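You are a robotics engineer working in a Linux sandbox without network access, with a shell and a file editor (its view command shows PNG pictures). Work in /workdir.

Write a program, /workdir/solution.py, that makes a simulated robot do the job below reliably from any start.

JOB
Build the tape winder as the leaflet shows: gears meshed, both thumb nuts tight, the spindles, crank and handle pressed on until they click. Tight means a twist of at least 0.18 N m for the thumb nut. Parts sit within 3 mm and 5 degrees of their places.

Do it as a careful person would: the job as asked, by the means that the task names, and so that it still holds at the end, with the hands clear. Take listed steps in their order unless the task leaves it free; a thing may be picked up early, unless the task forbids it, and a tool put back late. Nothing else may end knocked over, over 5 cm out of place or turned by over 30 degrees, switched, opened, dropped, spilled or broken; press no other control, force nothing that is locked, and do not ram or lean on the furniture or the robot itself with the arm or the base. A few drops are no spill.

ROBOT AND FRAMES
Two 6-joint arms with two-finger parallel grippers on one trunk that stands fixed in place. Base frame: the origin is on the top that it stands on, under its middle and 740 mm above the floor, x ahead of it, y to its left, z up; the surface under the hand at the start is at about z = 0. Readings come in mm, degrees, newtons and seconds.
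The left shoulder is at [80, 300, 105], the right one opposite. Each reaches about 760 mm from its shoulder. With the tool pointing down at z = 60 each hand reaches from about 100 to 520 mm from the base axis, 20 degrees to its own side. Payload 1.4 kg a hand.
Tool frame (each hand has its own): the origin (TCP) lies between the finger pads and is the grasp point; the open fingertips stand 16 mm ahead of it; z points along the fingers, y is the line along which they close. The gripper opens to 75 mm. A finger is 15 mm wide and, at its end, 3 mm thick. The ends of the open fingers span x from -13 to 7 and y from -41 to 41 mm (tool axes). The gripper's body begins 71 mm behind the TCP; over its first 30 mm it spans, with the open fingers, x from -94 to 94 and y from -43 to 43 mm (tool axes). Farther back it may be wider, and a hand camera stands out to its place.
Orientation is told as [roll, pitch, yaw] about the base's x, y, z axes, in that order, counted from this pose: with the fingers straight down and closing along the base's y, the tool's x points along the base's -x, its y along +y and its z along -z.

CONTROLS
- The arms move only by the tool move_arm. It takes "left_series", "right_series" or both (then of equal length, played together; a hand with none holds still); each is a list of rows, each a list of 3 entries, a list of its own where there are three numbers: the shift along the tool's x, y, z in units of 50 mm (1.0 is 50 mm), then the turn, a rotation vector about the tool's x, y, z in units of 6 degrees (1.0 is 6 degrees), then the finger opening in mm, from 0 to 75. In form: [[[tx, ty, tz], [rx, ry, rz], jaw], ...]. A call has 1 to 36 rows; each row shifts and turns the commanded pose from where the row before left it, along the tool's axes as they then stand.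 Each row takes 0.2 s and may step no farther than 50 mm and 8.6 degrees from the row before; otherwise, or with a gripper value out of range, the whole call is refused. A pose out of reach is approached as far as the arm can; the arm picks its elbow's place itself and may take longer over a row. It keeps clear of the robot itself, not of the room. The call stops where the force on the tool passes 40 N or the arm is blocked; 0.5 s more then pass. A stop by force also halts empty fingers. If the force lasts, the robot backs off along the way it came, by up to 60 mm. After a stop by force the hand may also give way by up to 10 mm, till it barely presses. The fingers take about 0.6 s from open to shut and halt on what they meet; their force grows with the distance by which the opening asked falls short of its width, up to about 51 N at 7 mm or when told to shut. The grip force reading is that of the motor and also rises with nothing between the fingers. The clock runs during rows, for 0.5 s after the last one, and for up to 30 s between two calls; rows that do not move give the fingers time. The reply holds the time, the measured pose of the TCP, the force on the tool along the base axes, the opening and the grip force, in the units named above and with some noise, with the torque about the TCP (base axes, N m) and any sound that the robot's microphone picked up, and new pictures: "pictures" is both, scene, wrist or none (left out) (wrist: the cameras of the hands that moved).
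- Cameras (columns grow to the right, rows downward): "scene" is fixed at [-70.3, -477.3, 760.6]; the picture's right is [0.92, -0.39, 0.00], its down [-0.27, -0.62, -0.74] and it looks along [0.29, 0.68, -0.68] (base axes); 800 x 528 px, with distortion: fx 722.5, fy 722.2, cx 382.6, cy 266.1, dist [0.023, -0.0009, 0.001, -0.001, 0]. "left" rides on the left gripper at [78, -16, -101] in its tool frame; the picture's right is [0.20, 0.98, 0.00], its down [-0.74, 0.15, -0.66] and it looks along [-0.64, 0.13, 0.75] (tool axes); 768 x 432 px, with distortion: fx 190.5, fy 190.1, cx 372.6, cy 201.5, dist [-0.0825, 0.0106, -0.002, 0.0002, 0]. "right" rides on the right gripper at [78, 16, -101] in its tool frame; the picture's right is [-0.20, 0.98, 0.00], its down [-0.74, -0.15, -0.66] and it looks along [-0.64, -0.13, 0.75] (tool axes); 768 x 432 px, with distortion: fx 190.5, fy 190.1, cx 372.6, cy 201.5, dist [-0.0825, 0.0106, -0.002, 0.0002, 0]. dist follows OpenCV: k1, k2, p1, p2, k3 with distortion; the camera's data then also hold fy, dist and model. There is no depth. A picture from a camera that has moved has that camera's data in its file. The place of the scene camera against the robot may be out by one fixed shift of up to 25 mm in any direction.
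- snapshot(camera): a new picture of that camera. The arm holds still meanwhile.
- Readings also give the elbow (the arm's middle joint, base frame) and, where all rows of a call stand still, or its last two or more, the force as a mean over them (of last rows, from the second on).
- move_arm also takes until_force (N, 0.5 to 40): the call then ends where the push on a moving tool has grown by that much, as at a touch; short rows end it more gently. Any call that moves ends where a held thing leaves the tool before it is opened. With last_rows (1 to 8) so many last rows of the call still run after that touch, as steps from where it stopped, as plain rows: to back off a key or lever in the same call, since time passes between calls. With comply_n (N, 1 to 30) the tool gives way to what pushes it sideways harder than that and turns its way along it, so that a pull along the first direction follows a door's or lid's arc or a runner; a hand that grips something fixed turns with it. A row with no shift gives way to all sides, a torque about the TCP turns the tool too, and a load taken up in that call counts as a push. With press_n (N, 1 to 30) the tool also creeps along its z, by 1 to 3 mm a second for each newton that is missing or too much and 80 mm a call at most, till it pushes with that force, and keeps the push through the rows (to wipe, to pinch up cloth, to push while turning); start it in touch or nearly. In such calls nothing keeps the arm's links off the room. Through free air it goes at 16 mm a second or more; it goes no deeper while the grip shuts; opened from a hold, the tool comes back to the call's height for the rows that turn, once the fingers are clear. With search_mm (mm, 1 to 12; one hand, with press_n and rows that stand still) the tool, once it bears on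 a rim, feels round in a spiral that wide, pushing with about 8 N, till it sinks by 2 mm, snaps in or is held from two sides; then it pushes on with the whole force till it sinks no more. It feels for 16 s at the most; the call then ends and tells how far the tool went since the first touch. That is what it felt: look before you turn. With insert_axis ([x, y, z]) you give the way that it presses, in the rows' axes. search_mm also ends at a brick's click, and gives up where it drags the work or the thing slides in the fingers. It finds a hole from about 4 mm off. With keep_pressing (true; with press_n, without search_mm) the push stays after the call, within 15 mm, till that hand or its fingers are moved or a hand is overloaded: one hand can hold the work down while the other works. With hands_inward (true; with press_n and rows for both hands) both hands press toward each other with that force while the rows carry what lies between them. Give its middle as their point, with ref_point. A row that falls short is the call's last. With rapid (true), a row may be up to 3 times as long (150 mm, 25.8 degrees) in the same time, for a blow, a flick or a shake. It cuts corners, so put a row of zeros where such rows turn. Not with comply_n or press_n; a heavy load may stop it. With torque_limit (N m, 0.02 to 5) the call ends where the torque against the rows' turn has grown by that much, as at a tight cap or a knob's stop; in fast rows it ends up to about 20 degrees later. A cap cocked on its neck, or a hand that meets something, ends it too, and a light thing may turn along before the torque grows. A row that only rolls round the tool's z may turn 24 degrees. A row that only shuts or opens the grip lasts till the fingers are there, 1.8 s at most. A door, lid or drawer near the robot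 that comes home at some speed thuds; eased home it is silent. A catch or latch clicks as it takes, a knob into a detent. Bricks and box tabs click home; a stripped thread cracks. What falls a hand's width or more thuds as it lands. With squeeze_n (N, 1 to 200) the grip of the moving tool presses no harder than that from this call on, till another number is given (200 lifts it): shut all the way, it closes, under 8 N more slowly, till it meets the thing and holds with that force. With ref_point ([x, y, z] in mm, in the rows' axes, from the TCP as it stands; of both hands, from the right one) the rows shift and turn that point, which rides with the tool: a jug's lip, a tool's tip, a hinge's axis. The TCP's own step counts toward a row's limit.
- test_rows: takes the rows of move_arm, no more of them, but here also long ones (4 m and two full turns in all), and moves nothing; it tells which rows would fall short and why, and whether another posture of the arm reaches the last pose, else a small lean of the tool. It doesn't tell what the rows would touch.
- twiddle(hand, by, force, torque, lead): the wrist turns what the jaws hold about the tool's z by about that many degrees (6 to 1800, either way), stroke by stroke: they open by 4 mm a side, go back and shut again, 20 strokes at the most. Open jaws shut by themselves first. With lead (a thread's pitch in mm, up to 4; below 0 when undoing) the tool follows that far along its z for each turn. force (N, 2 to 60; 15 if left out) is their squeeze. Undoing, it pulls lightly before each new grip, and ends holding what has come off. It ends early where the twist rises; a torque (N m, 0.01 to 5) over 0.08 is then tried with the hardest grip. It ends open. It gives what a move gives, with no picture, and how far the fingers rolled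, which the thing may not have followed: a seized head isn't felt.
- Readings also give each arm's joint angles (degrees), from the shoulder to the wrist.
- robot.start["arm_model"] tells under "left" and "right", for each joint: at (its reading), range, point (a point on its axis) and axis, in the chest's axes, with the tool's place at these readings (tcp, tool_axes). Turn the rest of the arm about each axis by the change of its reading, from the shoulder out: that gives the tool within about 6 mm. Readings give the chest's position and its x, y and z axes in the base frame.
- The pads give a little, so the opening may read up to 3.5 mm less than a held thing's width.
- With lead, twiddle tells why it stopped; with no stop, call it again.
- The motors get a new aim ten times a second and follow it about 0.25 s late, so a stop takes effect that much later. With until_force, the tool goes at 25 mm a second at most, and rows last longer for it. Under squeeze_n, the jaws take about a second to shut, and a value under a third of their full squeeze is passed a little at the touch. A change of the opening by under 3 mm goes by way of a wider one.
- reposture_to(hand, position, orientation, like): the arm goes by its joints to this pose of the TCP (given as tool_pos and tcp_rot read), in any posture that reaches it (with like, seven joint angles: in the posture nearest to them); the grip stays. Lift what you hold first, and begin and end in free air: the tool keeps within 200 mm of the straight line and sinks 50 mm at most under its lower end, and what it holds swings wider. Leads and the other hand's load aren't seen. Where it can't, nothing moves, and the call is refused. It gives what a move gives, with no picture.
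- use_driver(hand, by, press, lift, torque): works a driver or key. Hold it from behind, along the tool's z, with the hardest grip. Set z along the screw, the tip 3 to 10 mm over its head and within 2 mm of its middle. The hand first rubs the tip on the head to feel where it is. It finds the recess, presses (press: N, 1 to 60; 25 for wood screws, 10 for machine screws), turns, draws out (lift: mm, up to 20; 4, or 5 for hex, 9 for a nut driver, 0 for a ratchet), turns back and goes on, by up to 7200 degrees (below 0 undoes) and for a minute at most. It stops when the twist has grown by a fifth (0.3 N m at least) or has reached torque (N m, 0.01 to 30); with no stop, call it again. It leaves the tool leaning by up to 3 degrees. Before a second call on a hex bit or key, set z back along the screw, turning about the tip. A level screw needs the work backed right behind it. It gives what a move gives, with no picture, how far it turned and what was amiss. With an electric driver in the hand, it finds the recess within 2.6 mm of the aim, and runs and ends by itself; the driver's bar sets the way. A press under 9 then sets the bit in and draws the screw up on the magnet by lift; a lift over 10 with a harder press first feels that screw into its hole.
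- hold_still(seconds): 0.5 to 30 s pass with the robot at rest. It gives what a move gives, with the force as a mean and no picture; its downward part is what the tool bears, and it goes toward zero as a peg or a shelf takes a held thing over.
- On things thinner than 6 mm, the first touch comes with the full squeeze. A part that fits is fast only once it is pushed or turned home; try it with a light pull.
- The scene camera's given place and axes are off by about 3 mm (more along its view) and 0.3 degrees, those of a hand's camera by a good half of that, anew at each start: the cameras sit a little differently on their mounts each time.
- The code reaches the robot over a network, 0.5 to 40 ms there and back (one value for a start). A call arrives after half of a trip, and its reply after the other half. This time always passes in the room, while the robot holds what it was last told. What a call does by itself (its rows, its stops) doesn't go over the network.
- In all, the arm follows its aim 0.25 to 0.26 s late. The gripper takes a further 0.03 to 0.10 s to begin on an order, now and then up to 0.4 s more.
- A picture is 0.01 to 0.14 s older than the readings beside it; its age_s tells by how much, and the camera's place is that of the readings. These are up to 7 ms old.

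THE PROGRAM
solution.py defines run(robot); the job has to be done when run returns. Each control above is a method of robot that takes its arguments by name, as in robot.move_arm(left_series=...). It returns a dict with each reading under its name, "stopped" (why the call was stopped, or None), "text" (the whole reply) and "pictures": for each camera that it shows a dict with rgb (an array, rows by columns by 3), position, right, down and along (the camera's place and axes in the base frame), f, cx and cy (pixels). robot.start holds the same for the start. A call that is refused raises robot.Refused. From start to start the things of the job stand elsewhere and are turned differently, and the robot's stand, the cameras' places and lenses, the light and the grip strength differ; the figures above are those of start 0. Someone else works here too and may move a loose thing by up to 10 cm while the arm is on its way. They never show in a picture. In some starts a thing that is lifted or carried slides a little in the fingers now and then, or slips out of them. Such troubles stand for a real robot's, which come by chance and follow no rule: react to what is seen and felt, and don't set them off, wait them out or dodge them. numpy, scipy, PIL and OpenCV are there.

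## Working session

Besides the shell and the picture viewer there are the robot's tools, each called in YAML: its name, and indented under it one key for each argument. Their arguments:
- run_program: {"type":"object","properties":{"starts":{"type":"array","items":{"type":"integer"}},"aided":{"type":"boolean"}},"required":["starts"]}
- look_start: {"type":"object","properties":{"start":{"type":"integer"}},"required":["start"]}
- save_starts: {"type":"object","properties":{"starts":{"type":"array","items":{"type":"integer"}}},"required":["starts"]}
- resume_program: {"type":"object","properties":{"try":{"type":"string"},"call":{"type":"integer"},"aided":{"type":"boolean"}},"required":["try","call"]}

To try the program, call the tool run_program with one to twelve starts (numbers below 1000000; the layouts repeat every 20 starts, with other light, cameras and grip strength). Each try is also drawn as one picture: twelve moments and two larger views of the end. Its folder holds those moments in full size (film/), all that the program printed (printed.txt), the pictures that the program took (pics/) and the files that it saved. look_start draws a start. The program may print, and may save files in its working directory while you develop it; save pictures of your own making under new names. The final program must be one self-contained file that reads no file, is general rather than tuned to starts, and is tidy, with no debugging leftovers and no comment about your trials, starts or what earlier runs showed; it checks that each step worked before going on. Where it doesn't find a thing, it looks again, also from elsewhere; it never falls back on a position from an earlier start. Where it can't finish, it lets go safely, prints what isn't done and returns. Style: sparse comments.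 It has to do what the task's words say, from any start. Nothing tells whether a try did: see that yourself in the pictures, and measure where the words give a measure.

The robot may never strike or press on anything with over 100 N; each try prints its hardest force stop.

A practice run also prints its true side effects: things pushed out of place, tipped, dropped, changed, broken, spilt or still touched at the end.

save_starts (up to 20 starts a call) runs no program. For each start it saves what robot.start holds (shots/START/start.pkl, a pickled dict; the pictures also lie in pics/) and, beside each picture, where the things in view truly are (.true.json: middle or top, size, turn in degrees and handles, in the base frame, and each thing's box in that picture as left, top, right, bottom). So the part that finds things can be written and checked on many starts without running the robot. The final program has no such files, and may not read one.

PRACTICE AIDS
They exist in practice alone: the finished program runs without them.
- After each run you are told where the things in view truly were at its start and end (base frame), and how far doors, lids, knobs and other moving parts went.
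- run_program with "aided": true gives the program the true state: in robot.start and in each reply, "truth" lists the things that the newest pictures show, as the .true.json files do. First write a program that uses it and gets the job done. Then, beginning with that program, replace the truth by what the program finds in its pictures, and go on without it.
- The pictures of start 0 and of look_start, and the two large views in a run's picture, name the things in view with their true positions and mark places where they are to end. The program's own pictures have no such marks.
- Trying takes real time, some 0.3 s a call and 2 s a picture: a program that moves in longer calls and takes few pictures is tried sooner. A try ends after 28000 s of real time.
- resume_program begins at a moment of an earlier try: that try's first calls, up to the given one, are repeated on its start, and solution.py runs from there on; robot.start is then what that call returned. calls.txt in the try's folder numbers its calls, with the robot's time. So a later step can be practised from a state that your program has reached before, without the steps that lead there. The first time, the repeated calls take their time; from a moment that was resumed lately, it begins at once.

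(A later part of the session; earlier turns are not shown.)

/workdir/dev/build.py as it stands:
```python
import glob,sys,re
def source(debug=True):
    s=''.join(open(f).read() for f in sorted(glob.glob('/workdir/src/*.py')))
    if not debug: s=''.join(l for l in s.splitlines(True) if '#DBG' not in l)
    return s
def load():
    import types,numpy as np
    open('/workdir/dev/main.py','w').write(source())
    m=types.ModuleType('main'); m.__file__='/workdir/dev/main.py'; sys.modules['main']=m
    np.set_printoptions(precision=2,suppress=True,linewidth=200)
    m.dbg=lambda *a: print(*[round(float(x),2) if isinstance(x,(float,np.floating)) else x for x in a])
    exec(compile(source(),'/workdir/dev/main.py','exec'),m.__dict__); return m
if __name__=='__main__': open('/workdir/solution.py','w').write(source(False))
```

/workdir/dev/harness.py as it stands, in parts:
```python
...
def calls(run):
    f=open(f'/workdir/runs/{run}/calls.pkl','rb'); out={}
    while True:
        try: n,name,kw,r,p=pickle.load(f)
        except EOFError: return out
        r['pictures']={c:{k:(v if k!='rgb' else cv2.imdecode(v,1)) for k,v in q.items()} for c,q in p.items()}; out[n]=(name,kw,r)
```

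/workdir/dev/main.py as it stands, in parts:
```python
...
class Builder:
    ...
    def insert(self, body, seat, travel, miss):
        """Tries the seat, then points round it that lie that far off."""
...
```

```bash
cd /workdir; cat src/e_world.py; ls dev; cat dev/harness.py
```

```text
# ---------------------------------------------------------------- what is where

TOOL, NEAR, FAR = "tool", 70., 510.


class Body:
    """A part. `T` is its pose on its parent: the table (None), the tool or the base."""

    def __init__(self, kind, index):
        self.kind, self.index = kind, index
        self.T, self.parent, self.last, self.rough = None, None, None, False
        self.state = slice(24 + 6 * index, 30 + 6 * index)


class World:
    """The filter. Its first 24 states: joint offsets, the stand's height and tilt, sag, the camera's mount, and a
    leftover error that fades as the arm moves on. Six more follow for each body, and for the fingers' outline."""
    ARM = np.r_[[2.5 * DEG] * 6, 5, [.8 * DEG] * 2, [.5 * DEG] * 3, spread(2, .25), spread(.6, .18)]

    def __init__(self, arm):
        self.arm = arm
        self.bodies = [Body(kind, i) for i, kind in enumerate(KIT)]
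        self.base, self.fingers = self.bodies[0], Body(None, len(KIT))
        self.fingers.T, self.fingers.parent = np.eye(4), TOOL
        self.given_mount = inv(arm.read) @ self.given_camera(arm.robot.start)
        self.x, self.last = np.zeros(24), arm.read
        self.forget()

    def forget(self):
        self.P = np.diag(np.r_[self.ARM, np.zeros(6 * len(KIT)), spread(.3, .2)] ** 2)
        for body in self.known():
            self.set(body, body.T, self.doubt(body))

    @staticmethod
    def doubt(body):
        return spread((25, 25, 8 if body.rough and body.kind is not BASE else .4), (.1, .1, 12 if body.kind.turns or body.kind.teeth else 0))

    @staticmethod
    def given_camera(reply):
        picture = reply["pictures"]["left"]
        return frame(picture["position"], [picture[k] for k in ("right", "down", "along")])

    def body(self, kind):
        return self.bodies[KIT.index(kind)]

    def known(self):
        return [b for b in self.bodies if b.T is not None and (b.parent is not self.base or self.base.T is not None)]

    def lose(self, body, rough=True):
        """Gives up a body's place. A rough one may no longer stand at the height it was laid out at."""
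        if body in self.known():
            body.last = self.place_of(body)[:3, 3]
        body.rough |= rough
        self.set(body, None, np.zeros(6))

    def set(self, body, T, sigma, parent=None):
        body.T, body.parent = T, parent
        self.P[body.state] = self.P[:, body.state] = 0
        self.loosen(body, sigma)

    def loosen(self, body, sigma):
        self.P[body.state, body.state] += np.diag(np.square(sigma))

    def tool_at(self, q, x):
        _, pivots, _ = self.arm.chain(q)
        out = norm(pivots[:, :2] - pivots[0, :2], axis=1)
        sag = np.r_[0, x[9:12] * (out[4] - out[1:4]) / 250, 0, 0]
        stand = nudged(pose(pivots[0]), np.r_[0, 0, x[6:9], 0]) @ pose(-pivots[0])
        return nudged(stand @ self.arm.fk(q + x[:6] + sag), x[18:24])

    def tool(self):
        return self.tool_at(self.arm.q, self.x)

    def reading_for(self, goal):
        """What the arm will read with the tool truly at the goal."""
        read, q = goal, None
        for _ in range(4):
            q = self.arm.ik(read, q)
            read = goal @ inv(self.tool_at(q, self.x)) @ self.arm.fk(q)
        return read

    def angles_for(self, goals):
        """Joint readings that take the tool along a row of poses."""
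        angles = [self.arm.ik(self.reading_for(goals[0]))]
        for goal in goals[1:]:
            q = angles[-1]
            for _ in range(2):
                q = self.arm.ik(goal @ inv(self.tool_at(q, self.x)) @ self.arm.fk(q), q)
            angles.append(q)
        return angles

    def place_of(self, body):
        return body.T if body.parent is None else (self.tool() if body.parent is TOOL else self.base.T) @ body.T

    def view(self):
        """The picture of the last reply."""
        arm = self.arm
        read = self.given_camera(arm.reply) @ inv(self.given_mount)
        view = View(arm.reply["pictures"]["left"], arm.ik(read), arm.width, nudged(self.given_mount, self.x[12:18]))
        view.read = read
        return view

    def advance(self, view):
        step = between(self.last, view.read)
        keep = .95 * np.exp(-norm(step[:3]) / 120 - norm(step[3:]))
        self.last = view.read
        self.x[18:24] *= keep
        self.P[18:24] *= keep
        self.P[:, 18:24] *= keep
        self.P[18:24, 18:24] += np.diag(self.ARM[18:] ** 2) * (1 - keep ** 2)

    def arrange(self, view, d=None):
        """Poses of all known bodies for a change `d` of the states; it sets the view's camera to match."""
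        d = np.zeros(len(self.P)) if d is None else d
        x = self.x + d[:24]
        view.tool = self.tool_at(view.q, x)
        view.T = view.tool @ nudged(self.given_mount, x[12:18])
        placed = {}
        for body in self.known():
            T = nudged(body.T, d[body.state])
            placed[body] = T if body.parent is None else (view.tool if body.parent is TOOL else placed[self.base]) @ T
        return placed

    def twists(self, view, placed):
        """For each body: how the states shift and turn it against the camera, taken about its own origin."""
        size = len(self.P)

        def own(T, parent, states):
            J = np.zeros((6, size))
            J[:, states] = lever(-T[:3, 3]) @ np.kron(np.eye(2), parent[:3, :3])
            return J

        tool, here = np.zeros((6, size)), self.tool_at(view.q, self.x)
        for i in [*range(12), *range(18, 24)]:
            tool[:, i] = lever(-here[:3, 3]) @ between(here, self.tool_at(view.q, self.x + np.eye(24)[i] * 1e-4)) * 1e4
        camera = tool + own(view.T, view.tool, slice(12, 18))
        result = {}
        for body, T in {**placed, self.fingers: view.tool}.items():
            if body.parent is None:
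                J = own(T, np.eye(4), body.state)
            elif body.parent is TOOL:
                J = tool + own(T, view.tool, body.state)
            else:
                J = own(placed[self.base], np.eye(4), self.base.state) + own(T, placed[self.base], body.state)
            result[body] = lever(T[:3, 3]) @ (J - camera)
        return result

    def evidence(self, view, body, T, edges, scale):
        """Information matrix and vector that the edges give on a body's pose, less what model errors could fake."""
        local, uv, normal, weight = edges
        points = at(T, local)
        seen = view.project(points)
        miss = ((uv - seen) * normal).sum(1)
        g = np.stack([((view.project(points + e * .01) - seen) * normal).sum(1) * 100 for e in np.eye(3)], 1)
        J = np.c_[g, np.cross(points - T[:3, 3], g)]
        w = weight / (scale ** 2 + miss ** 2) * np.exp(-(miss / (5 * scale)) ** 2)
        H, b = J.T @ (J * w[:, None]), J.T @ (w * miss)
        radius = body.kind.radius if body.kind else 40
        ray = points.mean(0) - view.eye
        slack = np.diag(np.r_[[norm(ray) / 550] * 3, [.8 / radius] * 3] ** 2) * scale
        slack[:3, :3] += np.outer(ray, ray) * (norm(ray) / 500 / radius) ** 2 * scale
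        shrink = np.linalg.inv(np.eye(6) + H @ slack)
        return shrink @ H, shrink @ b, np.mean((np.abs(miss) < .7) * weight)

    def blur(self, view, J, T):
        """How far off, in pixels, a body may be expected."""
        return np.sqrt(np.trace(J[:3] @ self.P @ J[:3].T)) * view.K[0, 0] / max(norm(T[:3, 3] - view.eye), 100)

    def fit(self, view, bodies, fingers=False):
        """Fits the bodies to the view. Returns the change of the states, its information, and each body's agreement."""
        size = len(self.P)
        d, H = np.zeros(size), np.zeros((size, size))
        placed = self.arrange(view)
        twists = self.twists(view, placed)
        reach = {b: np.clip(2.5 * self.blur(view, twists[b], placed[b]), 3, 14) for b in bodies}
        widest = max(reach.values(), default=3)
        stages = [(COARSE, 1., 3.), (COARSE, .6, 2.)] * int(widest > 5) + [(COARSE, .3, 1.5), (FINE, 2., .8), (FINE, 1.2, .45)]
        agreement, toothed = {}, set()
        for use, span, scale in stages:
            if span == 2.:
                for body in bodies:
                    turn = view.tooth_turn(body, placed) if body.kind.teeth else None
                    if turn is not None:
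                        body.T = body.T @ upright((0, 0, 0), turn)
                        toothed.add(body)
                placed = self.arrange(view, d)
            edges = {b: view.edges(b, placed, use | TEETH * (b in toothed), max(3, round(reach[b] * span))
                                   if use == COARSE else span * (1.5 if b is self.base else 1)) for b in bodies}
            if fingers:
                edges[self.fingers] = view.finger_edges(view.tool @ nudged(self.fingers.T, d[self.fingers.state]), use, span)
            for _ in range(3):
                H, b, agreement = np.zeros((size, size)), np.zeros(size), {}
                poses = {**placed, self.fingers: view.tool @ nudged(self.fingers.T, d[self.fingers.state])}
                for body, found in edges.items():
                    if found is not None and len(found[0]) > 5:
                        own_H, own_b, agreement[body] = self.evidence(view, body, poses[body], found, scale)
                        H += twists[body].T @ own_H @ twists[body]
                        b += twists[body].T @ own_b
                d = self.P @ np.linalg.solve(np.eye(size) + H @ self.P, b + H @ d)
                placed = self.arrange(view, d)
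        view.found, view.toothed = edges, toothed  #DBG
        return d, H, agreement

    def see(self, view, fingers=False):
        """Takes a picture into the filter, leaving out the bodies that it contradicts. Returns each body's support."""
        self.advance(view)
        placed = self.arrange(view)
        bodies = [b for b in placed if len(view.window(b.kind, placed[b])) >= 20]
        for attempt in range(2):
            d, H, view.agreement = self.fit(view, bodies, fingers)
            placed = self.arrange(view, d)
            view.supports = {b: view.support(b, placed) for b in placed}
            sound = [b for b in bodies if view.supports[b] is None or view.supports[b] > .45]
            if len(sound) == len(bodies):
                break
            bodies = sound
        self.x += d[:24]
        for body in self.known() + [self.fingers]:
            body.T = nudged(body.T, d[body.state])
        self.P = np.linalg.solve(np.eye(len(d)) + self.P @ H, self.P)
        self.P = (self.P + self.P.T) / 2
        return view.supports

    def relocate(self, view, body, poses, sigma):
        """Starts the body afresh from the first pose, or another that the view bears out clearly better."""
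        merits = []
        for T in poses:
            self.set(body, T, sigma, body.parent)
            d, _, agreement = self.fit(view, [body])
            merits.append((agreement.get(body, 0) * (view.support(body, self.arrange(view, d)) or 0), nudged(T, d[body.state])))
        dbg("  relocate", body.kind.name, [round(m[0], 2) for m in merits])  #DBG
        merits[0] = 1.3 * merits[0][0] + 2.5 / body.kind.radius, merits[0][1]  # few edges agree by chance
        self.set(body, max(merits, key=lambda m: m[0])[1], sigma, body.parent)
        self.see(view)

    def overlap(self, view, body, T, others, blob):
        """Slides a pose over the table till its outline lies on the blob. Returns their overlap and that pose."""
        level, best = at(T, body.kind.middle)[2], (0, T)
        centre = view.on_level(blob.mean(0), level)[0]
        for _ in range(3):
            grid = view.window(body.kind, T, 6, 900)
            if len(grid) < 20:
                break
            code, _, colour = view.cast(grid, {**others, body: T, **{b: T @ b.T for b in self.bodies if b.parent is body}})
            mine = code // 64 == body.index
            own = mine & (colour == body.kind.colour)
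            there = (sample(view.labels, grid, cv2.INTER_NEAREST) == body.kind.colour) & (own | (code < 0) | (~mine & (colour != body.kind.colour)))
            if own.sum() < 10:
                break
            area = own.sum() * max(1., norm(grid[1:] - grid[:-1], axis=1).min()) ** 2
            score = (own & there).sum() / (own | there).sum() * min(1, 1.3 * area / len(blob))
            best = max(best, (score, T), key=lambda pair: pair[0])
            T = nudged(T, np.r_[centre - view.on_level(grid[own].mean(0), level)[0], 0, 0, 0])
        return best

    def blobs(self, view, colour, placed):
        """Patches of the colour on the table that no known body accounts for."""
        count, labels, stats, _ = cv2.connectedComponentsWithStats(((view.labels == colour) & (view.free > 2)).astype("u1"))
        for i in np.flatnonzero(stats[1:, 4] >= 25) + 1:
            x, y, w, h = stats[i, :4]
            blob = np.argwhere(labels[y:y + h, x:x + w] == i)[:, ::-1] + [x, y]
            some = blob[::1 + len(blob) // 200]
            code, _, expected = view.cast(some, placed)
            known = np.mean((code >= 0) & ((expected == colour) | (expected == ANY))) > .3
            if not known and view.rays(blob.mean(0))[0, 2] < -.4 and NEAR < view.on_level(blob.mean(0), 15)[0, 0] < FAR:
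                yield blob

    def guesses(self, view, body, blob):
        kind = body.kind
        points = view.on_level(blob[::1 + len(blob) // 200], kind.rest + kind.middle[2] * (kind is not BASE))
        yaws = [0.]
        if kind.turns:
            long = np.linalg.eigh(np.cov(points[:, :2].T))[1][:, 1]
            yaws = np.arctan2(-long[0], long[1]) + np.array([0, 180, -12, 12, 168, 192]) * DEG
        for yaw in yaws:
            T = upright((0, 0, kind.rest), yaw)
            T[:2, 3] = points.mean(0)[:2] - at(T, kind.middle)[:2]
            yield T

    def discover(self, view, wanted):
        """Looks in the view for those of the bodies that have no known place. Returns the ones that it found."""
        found = []
        for colour in dict.fromkeys(b.kind.colour for b in wanted):
            while True:
                placed = self.arrange(view)
                kinds = {b.kind: b for b in wanted[::-1] if b.T is None and b.kind.colour == colour}
                options = []
                for blob in self.blobs(view, colour, placed) if kinds else ():
                    rivals = {**{k: Body(k, 99) for k in KIT if k.colour == colour}, **kinds}
                    tries = [(*self.overlap(view, body, T, placed, blob), body) for body in rivals.values()
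                             if .15 < self.bulk(view, body.kind, blob) < 3 for T in self.guesses(view, body, blob)]
                    options += sorted(tries, key=lambda t: t[0])[-1:]
                options = sorted((t for t in options if t[0] > .5 and t[2] in wanted), key=lambda t: -t[0])
                before = len(found)
                for score, T, body in options:
                    body = next((b for b in wanted if b.kind is body.kind and b.T is None), None)
                    if body and self.confirm(view, body, T):
                        found.append(body)
                        dbg("found", body.kind.name, round(score, 2), body.T[:3, 3], heading(body.T) / DEG, view.merit)  #DBG
                if len(found) == before:
                    break
        return found

    @staticmethod
    def bulk(view, kind, blob):
        """A blob's area against that of the part's outline, were it standing there."""
        centre = view.on_level(blob.mean(0), kind.rest + kind.middle[2] * (kind is not BASE))[0]
        hull = cv2.convexHull(view.project(kind.points - kind.middle + centre).astype("f4"))
        return len(blob) / (cv2.contourArea(hull) + 1)

    def confirm(self, view, body, T):
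        """Adopts the pose, or its reverse, if the body's edges bear it out."""
        results = []
        body.rough |= body.last is not None and norm(T[:2, 3] - body.last[:2]) > 18
        reverse = upright(2 * body.kind.middle * [1, 1, 0], np.pi)
        for _ in range(3 if body.kind.turns else 1):
            self.set(body, T, self.doubt(body))
            d, _, agreement = self.fit(view, [body])
            placed = self.arrange(view, d)
            if (view.support(body, placed) or 0) > .6 and body in agreement:
                borne = [view.support(b, placed) for b in placed if b.parent is body]
                merit = agreement[body] * np.mean([share for share in borne if share is not None] or 1)
                camera = view.T
                self.arrange(view)
                flat = view.T @ inv(camera) @ placed[body]
                results.append((merit, upright([*flat[:2, 3], (flat if body.rough else T)[2, 3]], heading(flat))))
            T = max(results, key=lambda r: r[0], default=(0, T))[1] @ reverse
        view.merit = [round(r[0], 2) for r in results]  #DBG
        merit, T = max(results, key=lambda r: r[0], default=(0, None))
        self.set(body, T if merit > .2 else None, self.doubt(body))
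        return body.T is not None
G.pkl
V.pkl
V2.pkl
__pycache__
ba.py
build.py
col.py
col2.py
drift.py
ed.py
exp_mesh_nut.py
exp_tight.py
full.py
geo.py
harness.py
inhand.py
kin.py
lab.py
lag.py
lag2.py
log.sh
main.py
model.py
mont.py
off.py
ovs.py
plot.py
replay.py
shape.py
show.py
slid.py
stats.py
t1.py
vis.py
x0.py
x1.py
x2.py
import sys,os,pickle,time,json,traceback,cv2,numpy as np
sys.path.insert(0,'/workdir/dev')
import build; from show import overlay
M=build.load()
M.dbg_builder=lambda r:setup(r)
class Spy:
    def __init__(s,robot,n0=0):
        s._r=robot; s.start=robot.start; s.Refused=robot.Refused; s.n=n0; s.f=open('calls.pkl','ab'); s.loud=False
    def __getattr__(s,name):
        f=getattr(s._r,name)
        def call(**kw):
            r=f(**kw); s.n+=1
            pickle.dump((s.n,name,kw,{k:v for k,v in r.items() if k!='pictures'},{c:{k:(v if k!='rgb' else cv2.imencode('.png',v)[1]) for k,v in p.items()} for c,p in r.get('pictures',{}).items()}),s.f); s.f.flush()
            extra=[l for l in r['text'].split('\n') if not l.startswith(('time','left_','right_','chest','left joints','right joints','stops so','truth'))]
            if r['stopped'] or extra or s.loud: M.dbg(f'   [{s.n} t={r["time"]}]',name,{k:v for k,v in kw.items() if 'series' not in k and k not in('pictures','insert_axis')},r['stopped'],'|'.join(extra)[:300],r['left_force'])
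            if r.get('pictures') and 'truth' in r: M.dbg('   truth',[(t['name'],t['centre'],t['yaw'],t['tilt']) for t in r['truth'] if t['name'].startswith(('crank','double','spindle'))])
            return r
        return call
def setup(robot,ck=None):
    log=open('log.txt','a'); S={'n':0}
    def dbg(*a): print(*[round(float(x),2) if isinstance(x,(float,np.floating)) else x for x in a],file=log,flush=True)
    def dbg_view(b,v):
        os.makedirs('ov',exist_ok=True); cv2.imwrite(f'ov/{spy.n:03d}.jpg',overlay(M,b.world,v),[1,92])
        pl=b.world.arrange(v); pickle.dump((spy.n,v.T,v.q,v.width,{o.index:T for o,T in pl.items()},{o.index:s for o,s in v.supports.items()},{o.index:s for o,s in v.agreement.items()}),open('views.pkl','ab'))
        low=' '.join(f'{o.kind.name[:5]}{o.index}:{s:.1f}/{v.agreement.get(o,0):.1f}' for o,s in v.supports.items() if s is not None and (s<.5 or v.agreement.get(o,1)<.3))
        dbg(f'   pic{spy.n} nu',b.world.x[18:21],low)
    M.dbg,M.dbg_view=dbg,dbg_view; M.dbg_rows=lambda a:None
    if ck:
        st=pickle.load(open(ck,'rb')); spy=Spy(robot,st['n']); now=robot.start; spy.start=st['start']; b=M.Builder(spy); restore(b,st); b.arm.take(now)
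    else:
        spy=Spy(robot); pickle.dump(robot.start,open('start.pkl','wb')); b=M.Builder(spy)
    def dbg_mark(name):
        os.makedirs('ck',exist_ok=True); pickle.dump(state(b),open(f'ck/{spy.n:03d}.pkl','wb')); dbg(f'== {name} call {spy.n} t={b.arm.reply["time"]} real={time.time()-t0:.0f}')
    t0=time.time(); M.dbg_mark=dbg_mark
    return b
def enc(v): return ('B',v.index) if isinstance(v,M.Body) else ('L',[enc(x) for x in v]) if isinstance(v,list) else ('D',[(enc(k),enc(x)) for k,x in v.items()]) if isinstance(v,dict) else ('V',v)
def dec(e,B): return B[e[1]] if e[0]=='B' else [dec(x,B) for x in e[1]] if e[0]=='L' else {dec(k,B):dec(x,B) for k,x in e[1]} if e[0]=='D' else (M.TOOL if isinstance(e[1],str) and e[1]=='tool' else e[1])
def state(b):
    w=b.world; f=lambda o,skip:{k:enc(v) for k,v in o.__dict__.items() if k not in skip}
    st={k:v for k,v in b.robot.start.items()}; st['pictures']={'left':{k:v for k,v in st['pictures']['left'].items() if k!='rgb'}}
    return dict(n=b.robot.n,start=st,b=f(b,('robot','arm','world')),w=f(w,('arm','bodies')),a=f(b.arm,('robot','reply')),B=[f(o,('kind',)) for o in w.bodies+[w.fingers]])
def restore(b,st):
    B=b.world.bodies+[b.world.fingers]
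    for o,d in [(b,st['b']),(b.world,st['w']),(b.arm,st['a'])]+list(zip(B,st['B'])):
        for k,e in d.items(): setattr(o,k,dec(e,B))
def calls(run):
    f=open(f'/workdir/runs/{run}/calls.pkl','rb'); out={}
    while True:
        try: n,name,kw,r,p=pickle.load(f)
        except EOFError: return out
        r['pictures']={c:{k:(v if k!='rgb' else cv2.imdecode(v,1)) for k,v in q.items()} for c,q in p.items()}; out[n]=(name,kw,r)
```

```bash
cd /workdir; python3 - <<'E'
import sys; sys.path.insert(0,'dev')
from harness import *
c=calls('024_start75')
for n in range(378,max(c)+1):
    name,kw,r=c[n]
    print(n,len(kw['left_series']),{k:v for k,v in kw.items() if 'series' not in k},r['time'],r['left_tool_pos'],r['left_tcp_rot'],r['left_force'],r['left_torque'],r['left_grip_width'],r['stopped'],r.get('heard'),r['left_joint angles'])
E
awk '/== placed crank call/{f=1} f' runs/024_start75/log.txt | cut -c1-220 | head -40; ls runs/024_start75/pics | tail -8; ls runs/024_start75/ov | tail -5
```

```text
378 11 {'pictures': 'wrist'} 1071.5 [244.4, 141.3, 95.2] [-1.8, 0.0, -7.0] [-0.4, 0.0, 0.5] [0.03, 0.06, 0.03] 17.2 None None [34.7, 1.6, 0.0, 109.8, 67.7, 88.4, 27.7]
379 13 {'pictures': 'none', 'until_force': 6} 1075.5 [244.0, 141.1, 79.1] [-2.3, -0.1, -7.2] [-0.6, 0.2, 0.5] [-0.04, 0.03, -0.03] 17.2 stopped in row 11 (left hand): the force on the tool changed by as much as was asked; the commanded pose now lies on the row's line, as far along as the tool got snap [34.7, 1.8, 0.0, 113.3, 63.7, 88.0, 27.5]
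380 2 {'pictures': 'none'} 1076.7 [244.1, 141.2, 79.1] [-2.3, -0.2, -7.1] [-0.3, 0.7, -0.6] [-0.06, 0.0, 0.01] 28.2 None None [34.6, 1.8, 0.0, 113.3, 63.7, 88.0, 27.5]
381 9 {'pictures': 'wrist'} 1079.0 [243.2, 142.0, 107.5] [-1.9, 0.6, -7.2] [0.1, -0.3, -1.2] [-0.04, -0.03, -0.03] 28.2 None None [34.6, 1.5, 0.0, 107.1, 71.1, 88.1, 27.4]
382 15 {'pictures': 'none'} 1084.5 [246.5, 140.9, 103.5] [-1.4, 0.3, 24.7] [-0.5, -0.3, 3.1] [-0.02, -0.01, 0.0] 33.4 None None [31.2, -1.8, 0.0, 111.3, 69.6, 89.0, 55.9]
383 8 {'pictures': 'none'} 1086.7 [244.5, 141.6, 101.8] [-1.3, 0.8, 24.7] [-0.4, -0.3, 1.8] [0.02, 0.03, 0.01] 33.4 None None [31.1, -1.9, 0.0, 111.9, 69.4, 88.6, 55.8]
384 6 {'pictures': 'none'} 1088.4 [244.3, 141.6, 86.9] [-1.1, 1.0, 24.7] [0.5, -1.1, 2.0] [0.01, 0.04, 0.01] 33.4 None None [31.1, -1.3, 0.0, 114.8, 66.1, 88.6, 55.8]
385 2 {'pictures': 'none'} 1089.3 [244.2, 141.7, 85.3] [-1.1, 0.9, 24.7] [-0.3, -1.2, 1.7] [0.04, 0.05, -0.02] 33.4 None None [31.1, -1.2, 0.0, 115.1, 65.8, 88.6, 55.8]
386 1 {'pictures': 'none'} 1090.3 [244.1, 141.8, 85.1] [-1.1, 1.0, 24.7] [0.3, -0.6, 2.0] [0.02, 0.08, 0.04] 21.2 None None [31.1, -1.2, 0.0, 115.1, 65.7, 88.6, 55.8]
387 36 {'pictures': 'none', 'rapid': False} 1098.4 [209.4, 96.5, 90.5] [3.5, -1.0, -117.9] [4.2, -1.9, 2.2] [0.05, -0.11, 0.03] 21.6 None None [62.7, -2.1, 0.0, 114.5, 64.1, 91.2, -55.2]
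388 15 {'pictures': 'none', 'rapid': False} 1101.9 [177.0, 124.9, 86.3] [1.8, -1.1, -169.8] [-0.5, -2.0, 1.5] [-0.05, -0.02, 0.03] 21.7 None None [66.8, -17.5, 0.0, 128.0, 68.1, 88.5, -103.0]
389 1 {'pictures': 'none'} 1102.8 [177.2, 125.2, 86.1] [1.7, -1.2, -169.6] [-0.2, -1.9, 0.7] [-0.01, -0.03, 0.04] 33.3 None None [66.6, -17.5, 0.0, 128.0, 68.1, 88.4, -103.0]
390 11 {'pictures': 'wrist'} 1105.6 [178.0, 125.6, 120.6] [1.6, -1.2, -169.6] [-0.4, 2.2, -2.3] [-0.07, -0.03, -0.03] 33.3 None None [66.4, -17.8, 0.0, 120.3, 76.1, 88.4, -103.2]
391 2 {'pictures': 'none'} 1108.3 [178.0, 125.3, 120.7] [1.7, -1.2, -169.6] [0.2, -0.1, 0.0] [0.03, -0.01, -0.03] 33.3 None None [66.4, -17.8, 0.0, 120.3, 76.1, 88.4, -103.2]
392 2 {'pictures': 'none'} 1109.8 [178.7, 125.2, 148.9] [0.9, -1.5, -169.5] [-0.7, 3.0, -2.6] [-0.06, -0.02, 0.04] 75.4 None None [66.1, -16.4, 0.0, 112.9, 83.0, 88.3, -103.3]
== placed crank call 357 t=1004.8 real=1864
grip handle 15.96 -50.12 28.0 [50.12 42.21 69.07 40.73 90.    0.01]
   pic358 nu [-0.32  0.05 -0.23] 
  above [ 0.85 -0.24  0.  ] 1.0 0.56
  align [ 1.75 -1.24  8.02] [-0.65 -1.02 -0.28]
  align [1.55 0.26 0.12] [-0.01 -0.09  0.37]
  align [-0.05  0.16  0.92] [ 0.12 -0.09 -0.18]
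  at grip [ -1.21   2.08 -10.21]
  at grip [-0.43 -0.2  -4.97]
  at grip [-0.83 -0.21 -3.87]
  at grip [-0.84  0.07 -2.66]
  at grip [ 0.04 -1.21  2.  ]
   pic366 nu [-0.3   0.04 -0.35] 
  held 0.86 17.5 57.4 [ 4.47 -0.03 23.83] was [ 4.78 -0.06 23.73]
   [369 t=1041.9] move_arm {'until_force': 6} stopped in row 12 (left hand): the force on the tool changed by as much as was asked; the commanded pose now lies on the row's line, as far along as the tool got stopped in r
  press 6 True [0.6, -0.6, 0.5] [  2.5  -3.3 -12.2] [ 3.61 -4.6  -4.98]
  put down [ 4.2  -3.6   1.15]
grip handle 4.41 -130.1 0.0 [ 55.53  46.28  60.79  72.94  89.99 -74.56]
   pic372 nu [0.07 0.13 0.21] 
  above [ 0.1   0.03 -0.03] 0.99 0.56
  align [ 1.34  1.93 -0.82] [ 0.04 -0.31  0.15]
  align [-0.46 -0.37  1.28] [-0.21  0.02 -0.05]
  at grip [-0.1  -0.7  -0.55]
   pic375 nu [0.03 0.2  0.16] 
  held 0.39 17.2 58.2 [-0.48 -0.04 24.59] was [-0.46  0.02 24.6 ]
yaw 0.93
   pic377 nu [-0.05 -0.44 -0.13] 
   pic378 nu [-0.05 -0.43  0.15] 
  in hand 17.2 [-0.28  0.07 24.77] [  0.74  -0.13 129.93] 0.62 0.94
  align [ 0.11 -0.07 -0.16] [-0.22 -0.52 -0.25]
  over [-0.35  0.09 15.98  0.16  0.53  0.26] [0. 0.]
   [379 t=1075.5] move_arm {'until_force': 6} stopped in row 11 (left hand): the force on the tool changed by as much as was asked; the commanded pose now lies on the row's line, as far along as the tool got heard: snap|
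  press 6 True [-0.6, 0.2, 0.5] [ -0.4  -0.2 -16.1] [  0.3   -0.68 -11.5 ]
  in [-0.66 -0.18 -0.15 -0.34  0.45  0.06] snap
   pic381 nu [ 0.23 -0.33 -0.26] thumb9:0.5/0.8
  left at [ 0.39  0.37 -0.89 -0.02  0.24  0.06] 0.93 0.65
== placed handle call 381 t=1079.0 real=1983
crank off 180.54 -180.0 [-13.75 -46.14  53.31]
  align [-1.54  0.35 -0.47] [-0.19  0.48 -0.05]
  align [ 0.46 -0.35  1.23] [-0.07 -0.01 -0.05]
429_left.json
429_left.png
430_left.json
430_left.png
434_left.json
434_left.png
443_left.json
443_left.png
375.jpg
377.jpg
378.jpg
381.jpg
390.jpg
```

View /workdir/runs/024_start75/film.png

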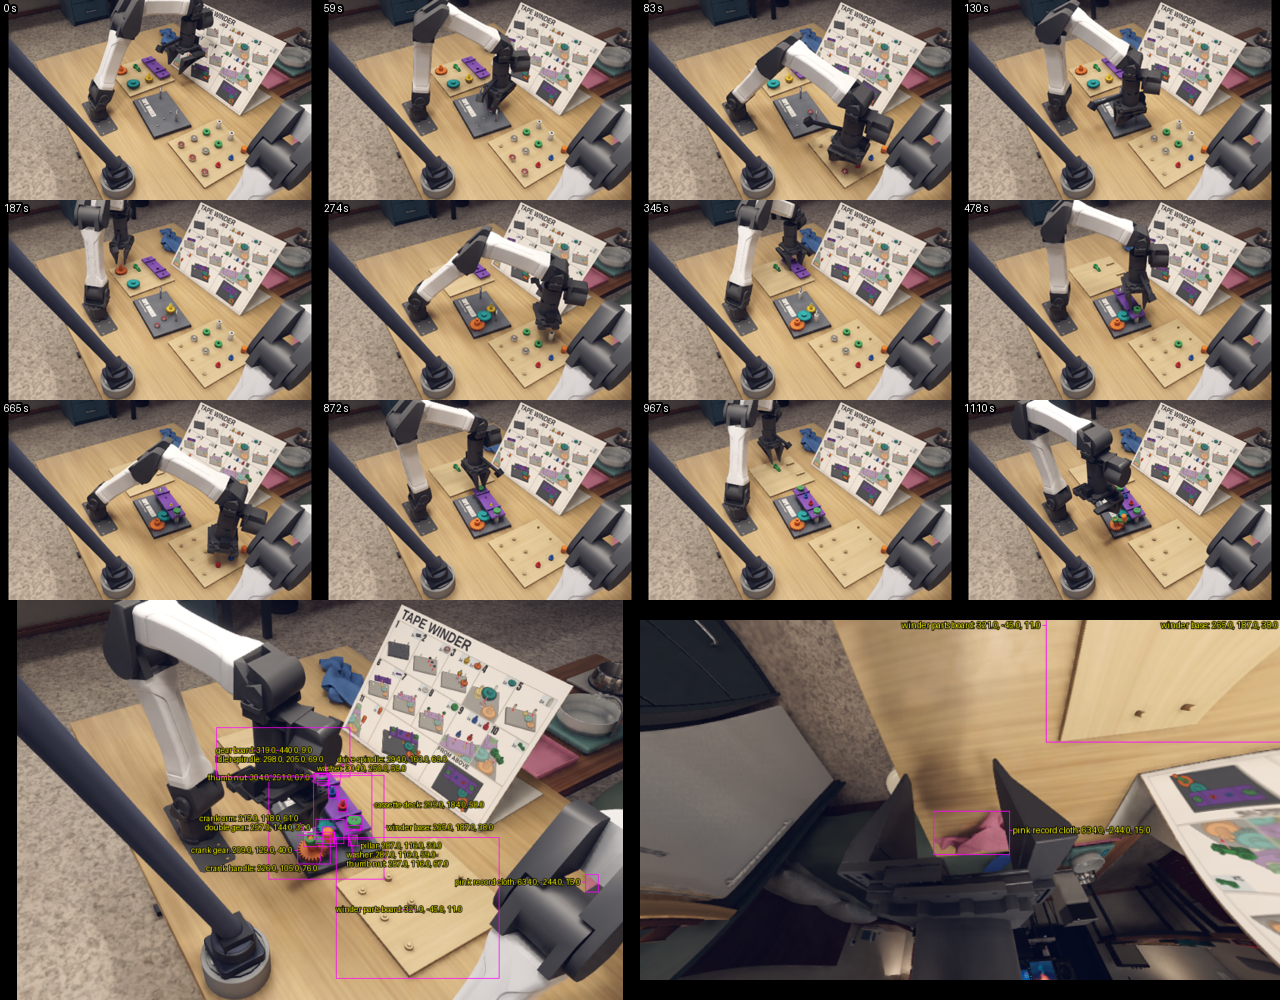

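```bash
cd /workdir; cat dev/ovs.py; python3 - <<'E'
import sys; sys.path.insert(0,'dev')
from harness import *
c=calls('024_start75')
ims=[cv2.resize(c[n][2]['pictures']['left']['rgb'][60:380,200:600,::-1],None,fx=2,fy=2,interpolation=cv2.INTER_CUBIC) for n in (381,390)]
e=cv2.imread('runs/024_start75/film/11_1110s.png'); print(e.shape)
cv2.imwrite('/tmp/m.png',np.hstack(ims))
h,w=e.shape[:2]
cv2.imwrite('/tmp/m2.png',cv2.resize(e[int(h*.4):int(h*.8),int(w*.38):int(w*.7)],None,fx=4,fy=4,interpolation=cv2.INTER_CUBIC))
E
```

```text
import sys; sys.path.insert(0,'/workdir/dev')
from off import *
from main import *
def crop(v,pl,box=(290,100,470,260),z=3.5,use=FINE,only=None):
    x0,y0,x1,y1=box; g=(v.rgb[y0:y1,x0:x1,::-1]/255.)**.7*255
    im=cv2.resize(np.ascontiguousarray(g.astype('u1')),None,fx=z,fy=z,interpolation=cv2.INTER_CUBIC)
    for o in pl:
        if only and o.kind not in only: continue
        e=v.edges(o,pl,use,1.2)
        if e is None: continue
        u=v.project(at(pl[o],e[0])); ok=(np.abs(((e[1]-u)*e[2]).sum(1))<.7)&(e[3]>.2)
        for p,k in zip((u-[x0,y0]+.5)*z-.5,ok): cv2.circle(im,tuple(p.round().astype(int)),1,(255,255,0) if k else (255,0,255),-1)
    cv2.putText(im,f'{v.run[-3:]}:{v.n}',(4,16),0,.55,(0,255,255),1); return im
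if __name__=='__main__':
    import argparse; P=argparse.ArgumentParser(); P.add_argument('what',nargs='+'); P.add_argument('-b',default='290,100,470,260'); P.add_argument('-z',type=float,default=2.5); P.add_argument('-c',type=int,default=3); A=P.parse_args(); ims=[]
    for wh in A.what:
        run,ns=wh.split(':'); ns=[int(n) for n in ns.split(',')]
        for v,pl,su,ag in views(run,ns): ims.append(crop(v,pl,tuple(map(int,A.b.split(','))),A.z))
    mont(ims,'/tmp/m.png',A.c)
(400, 640, 3)
```

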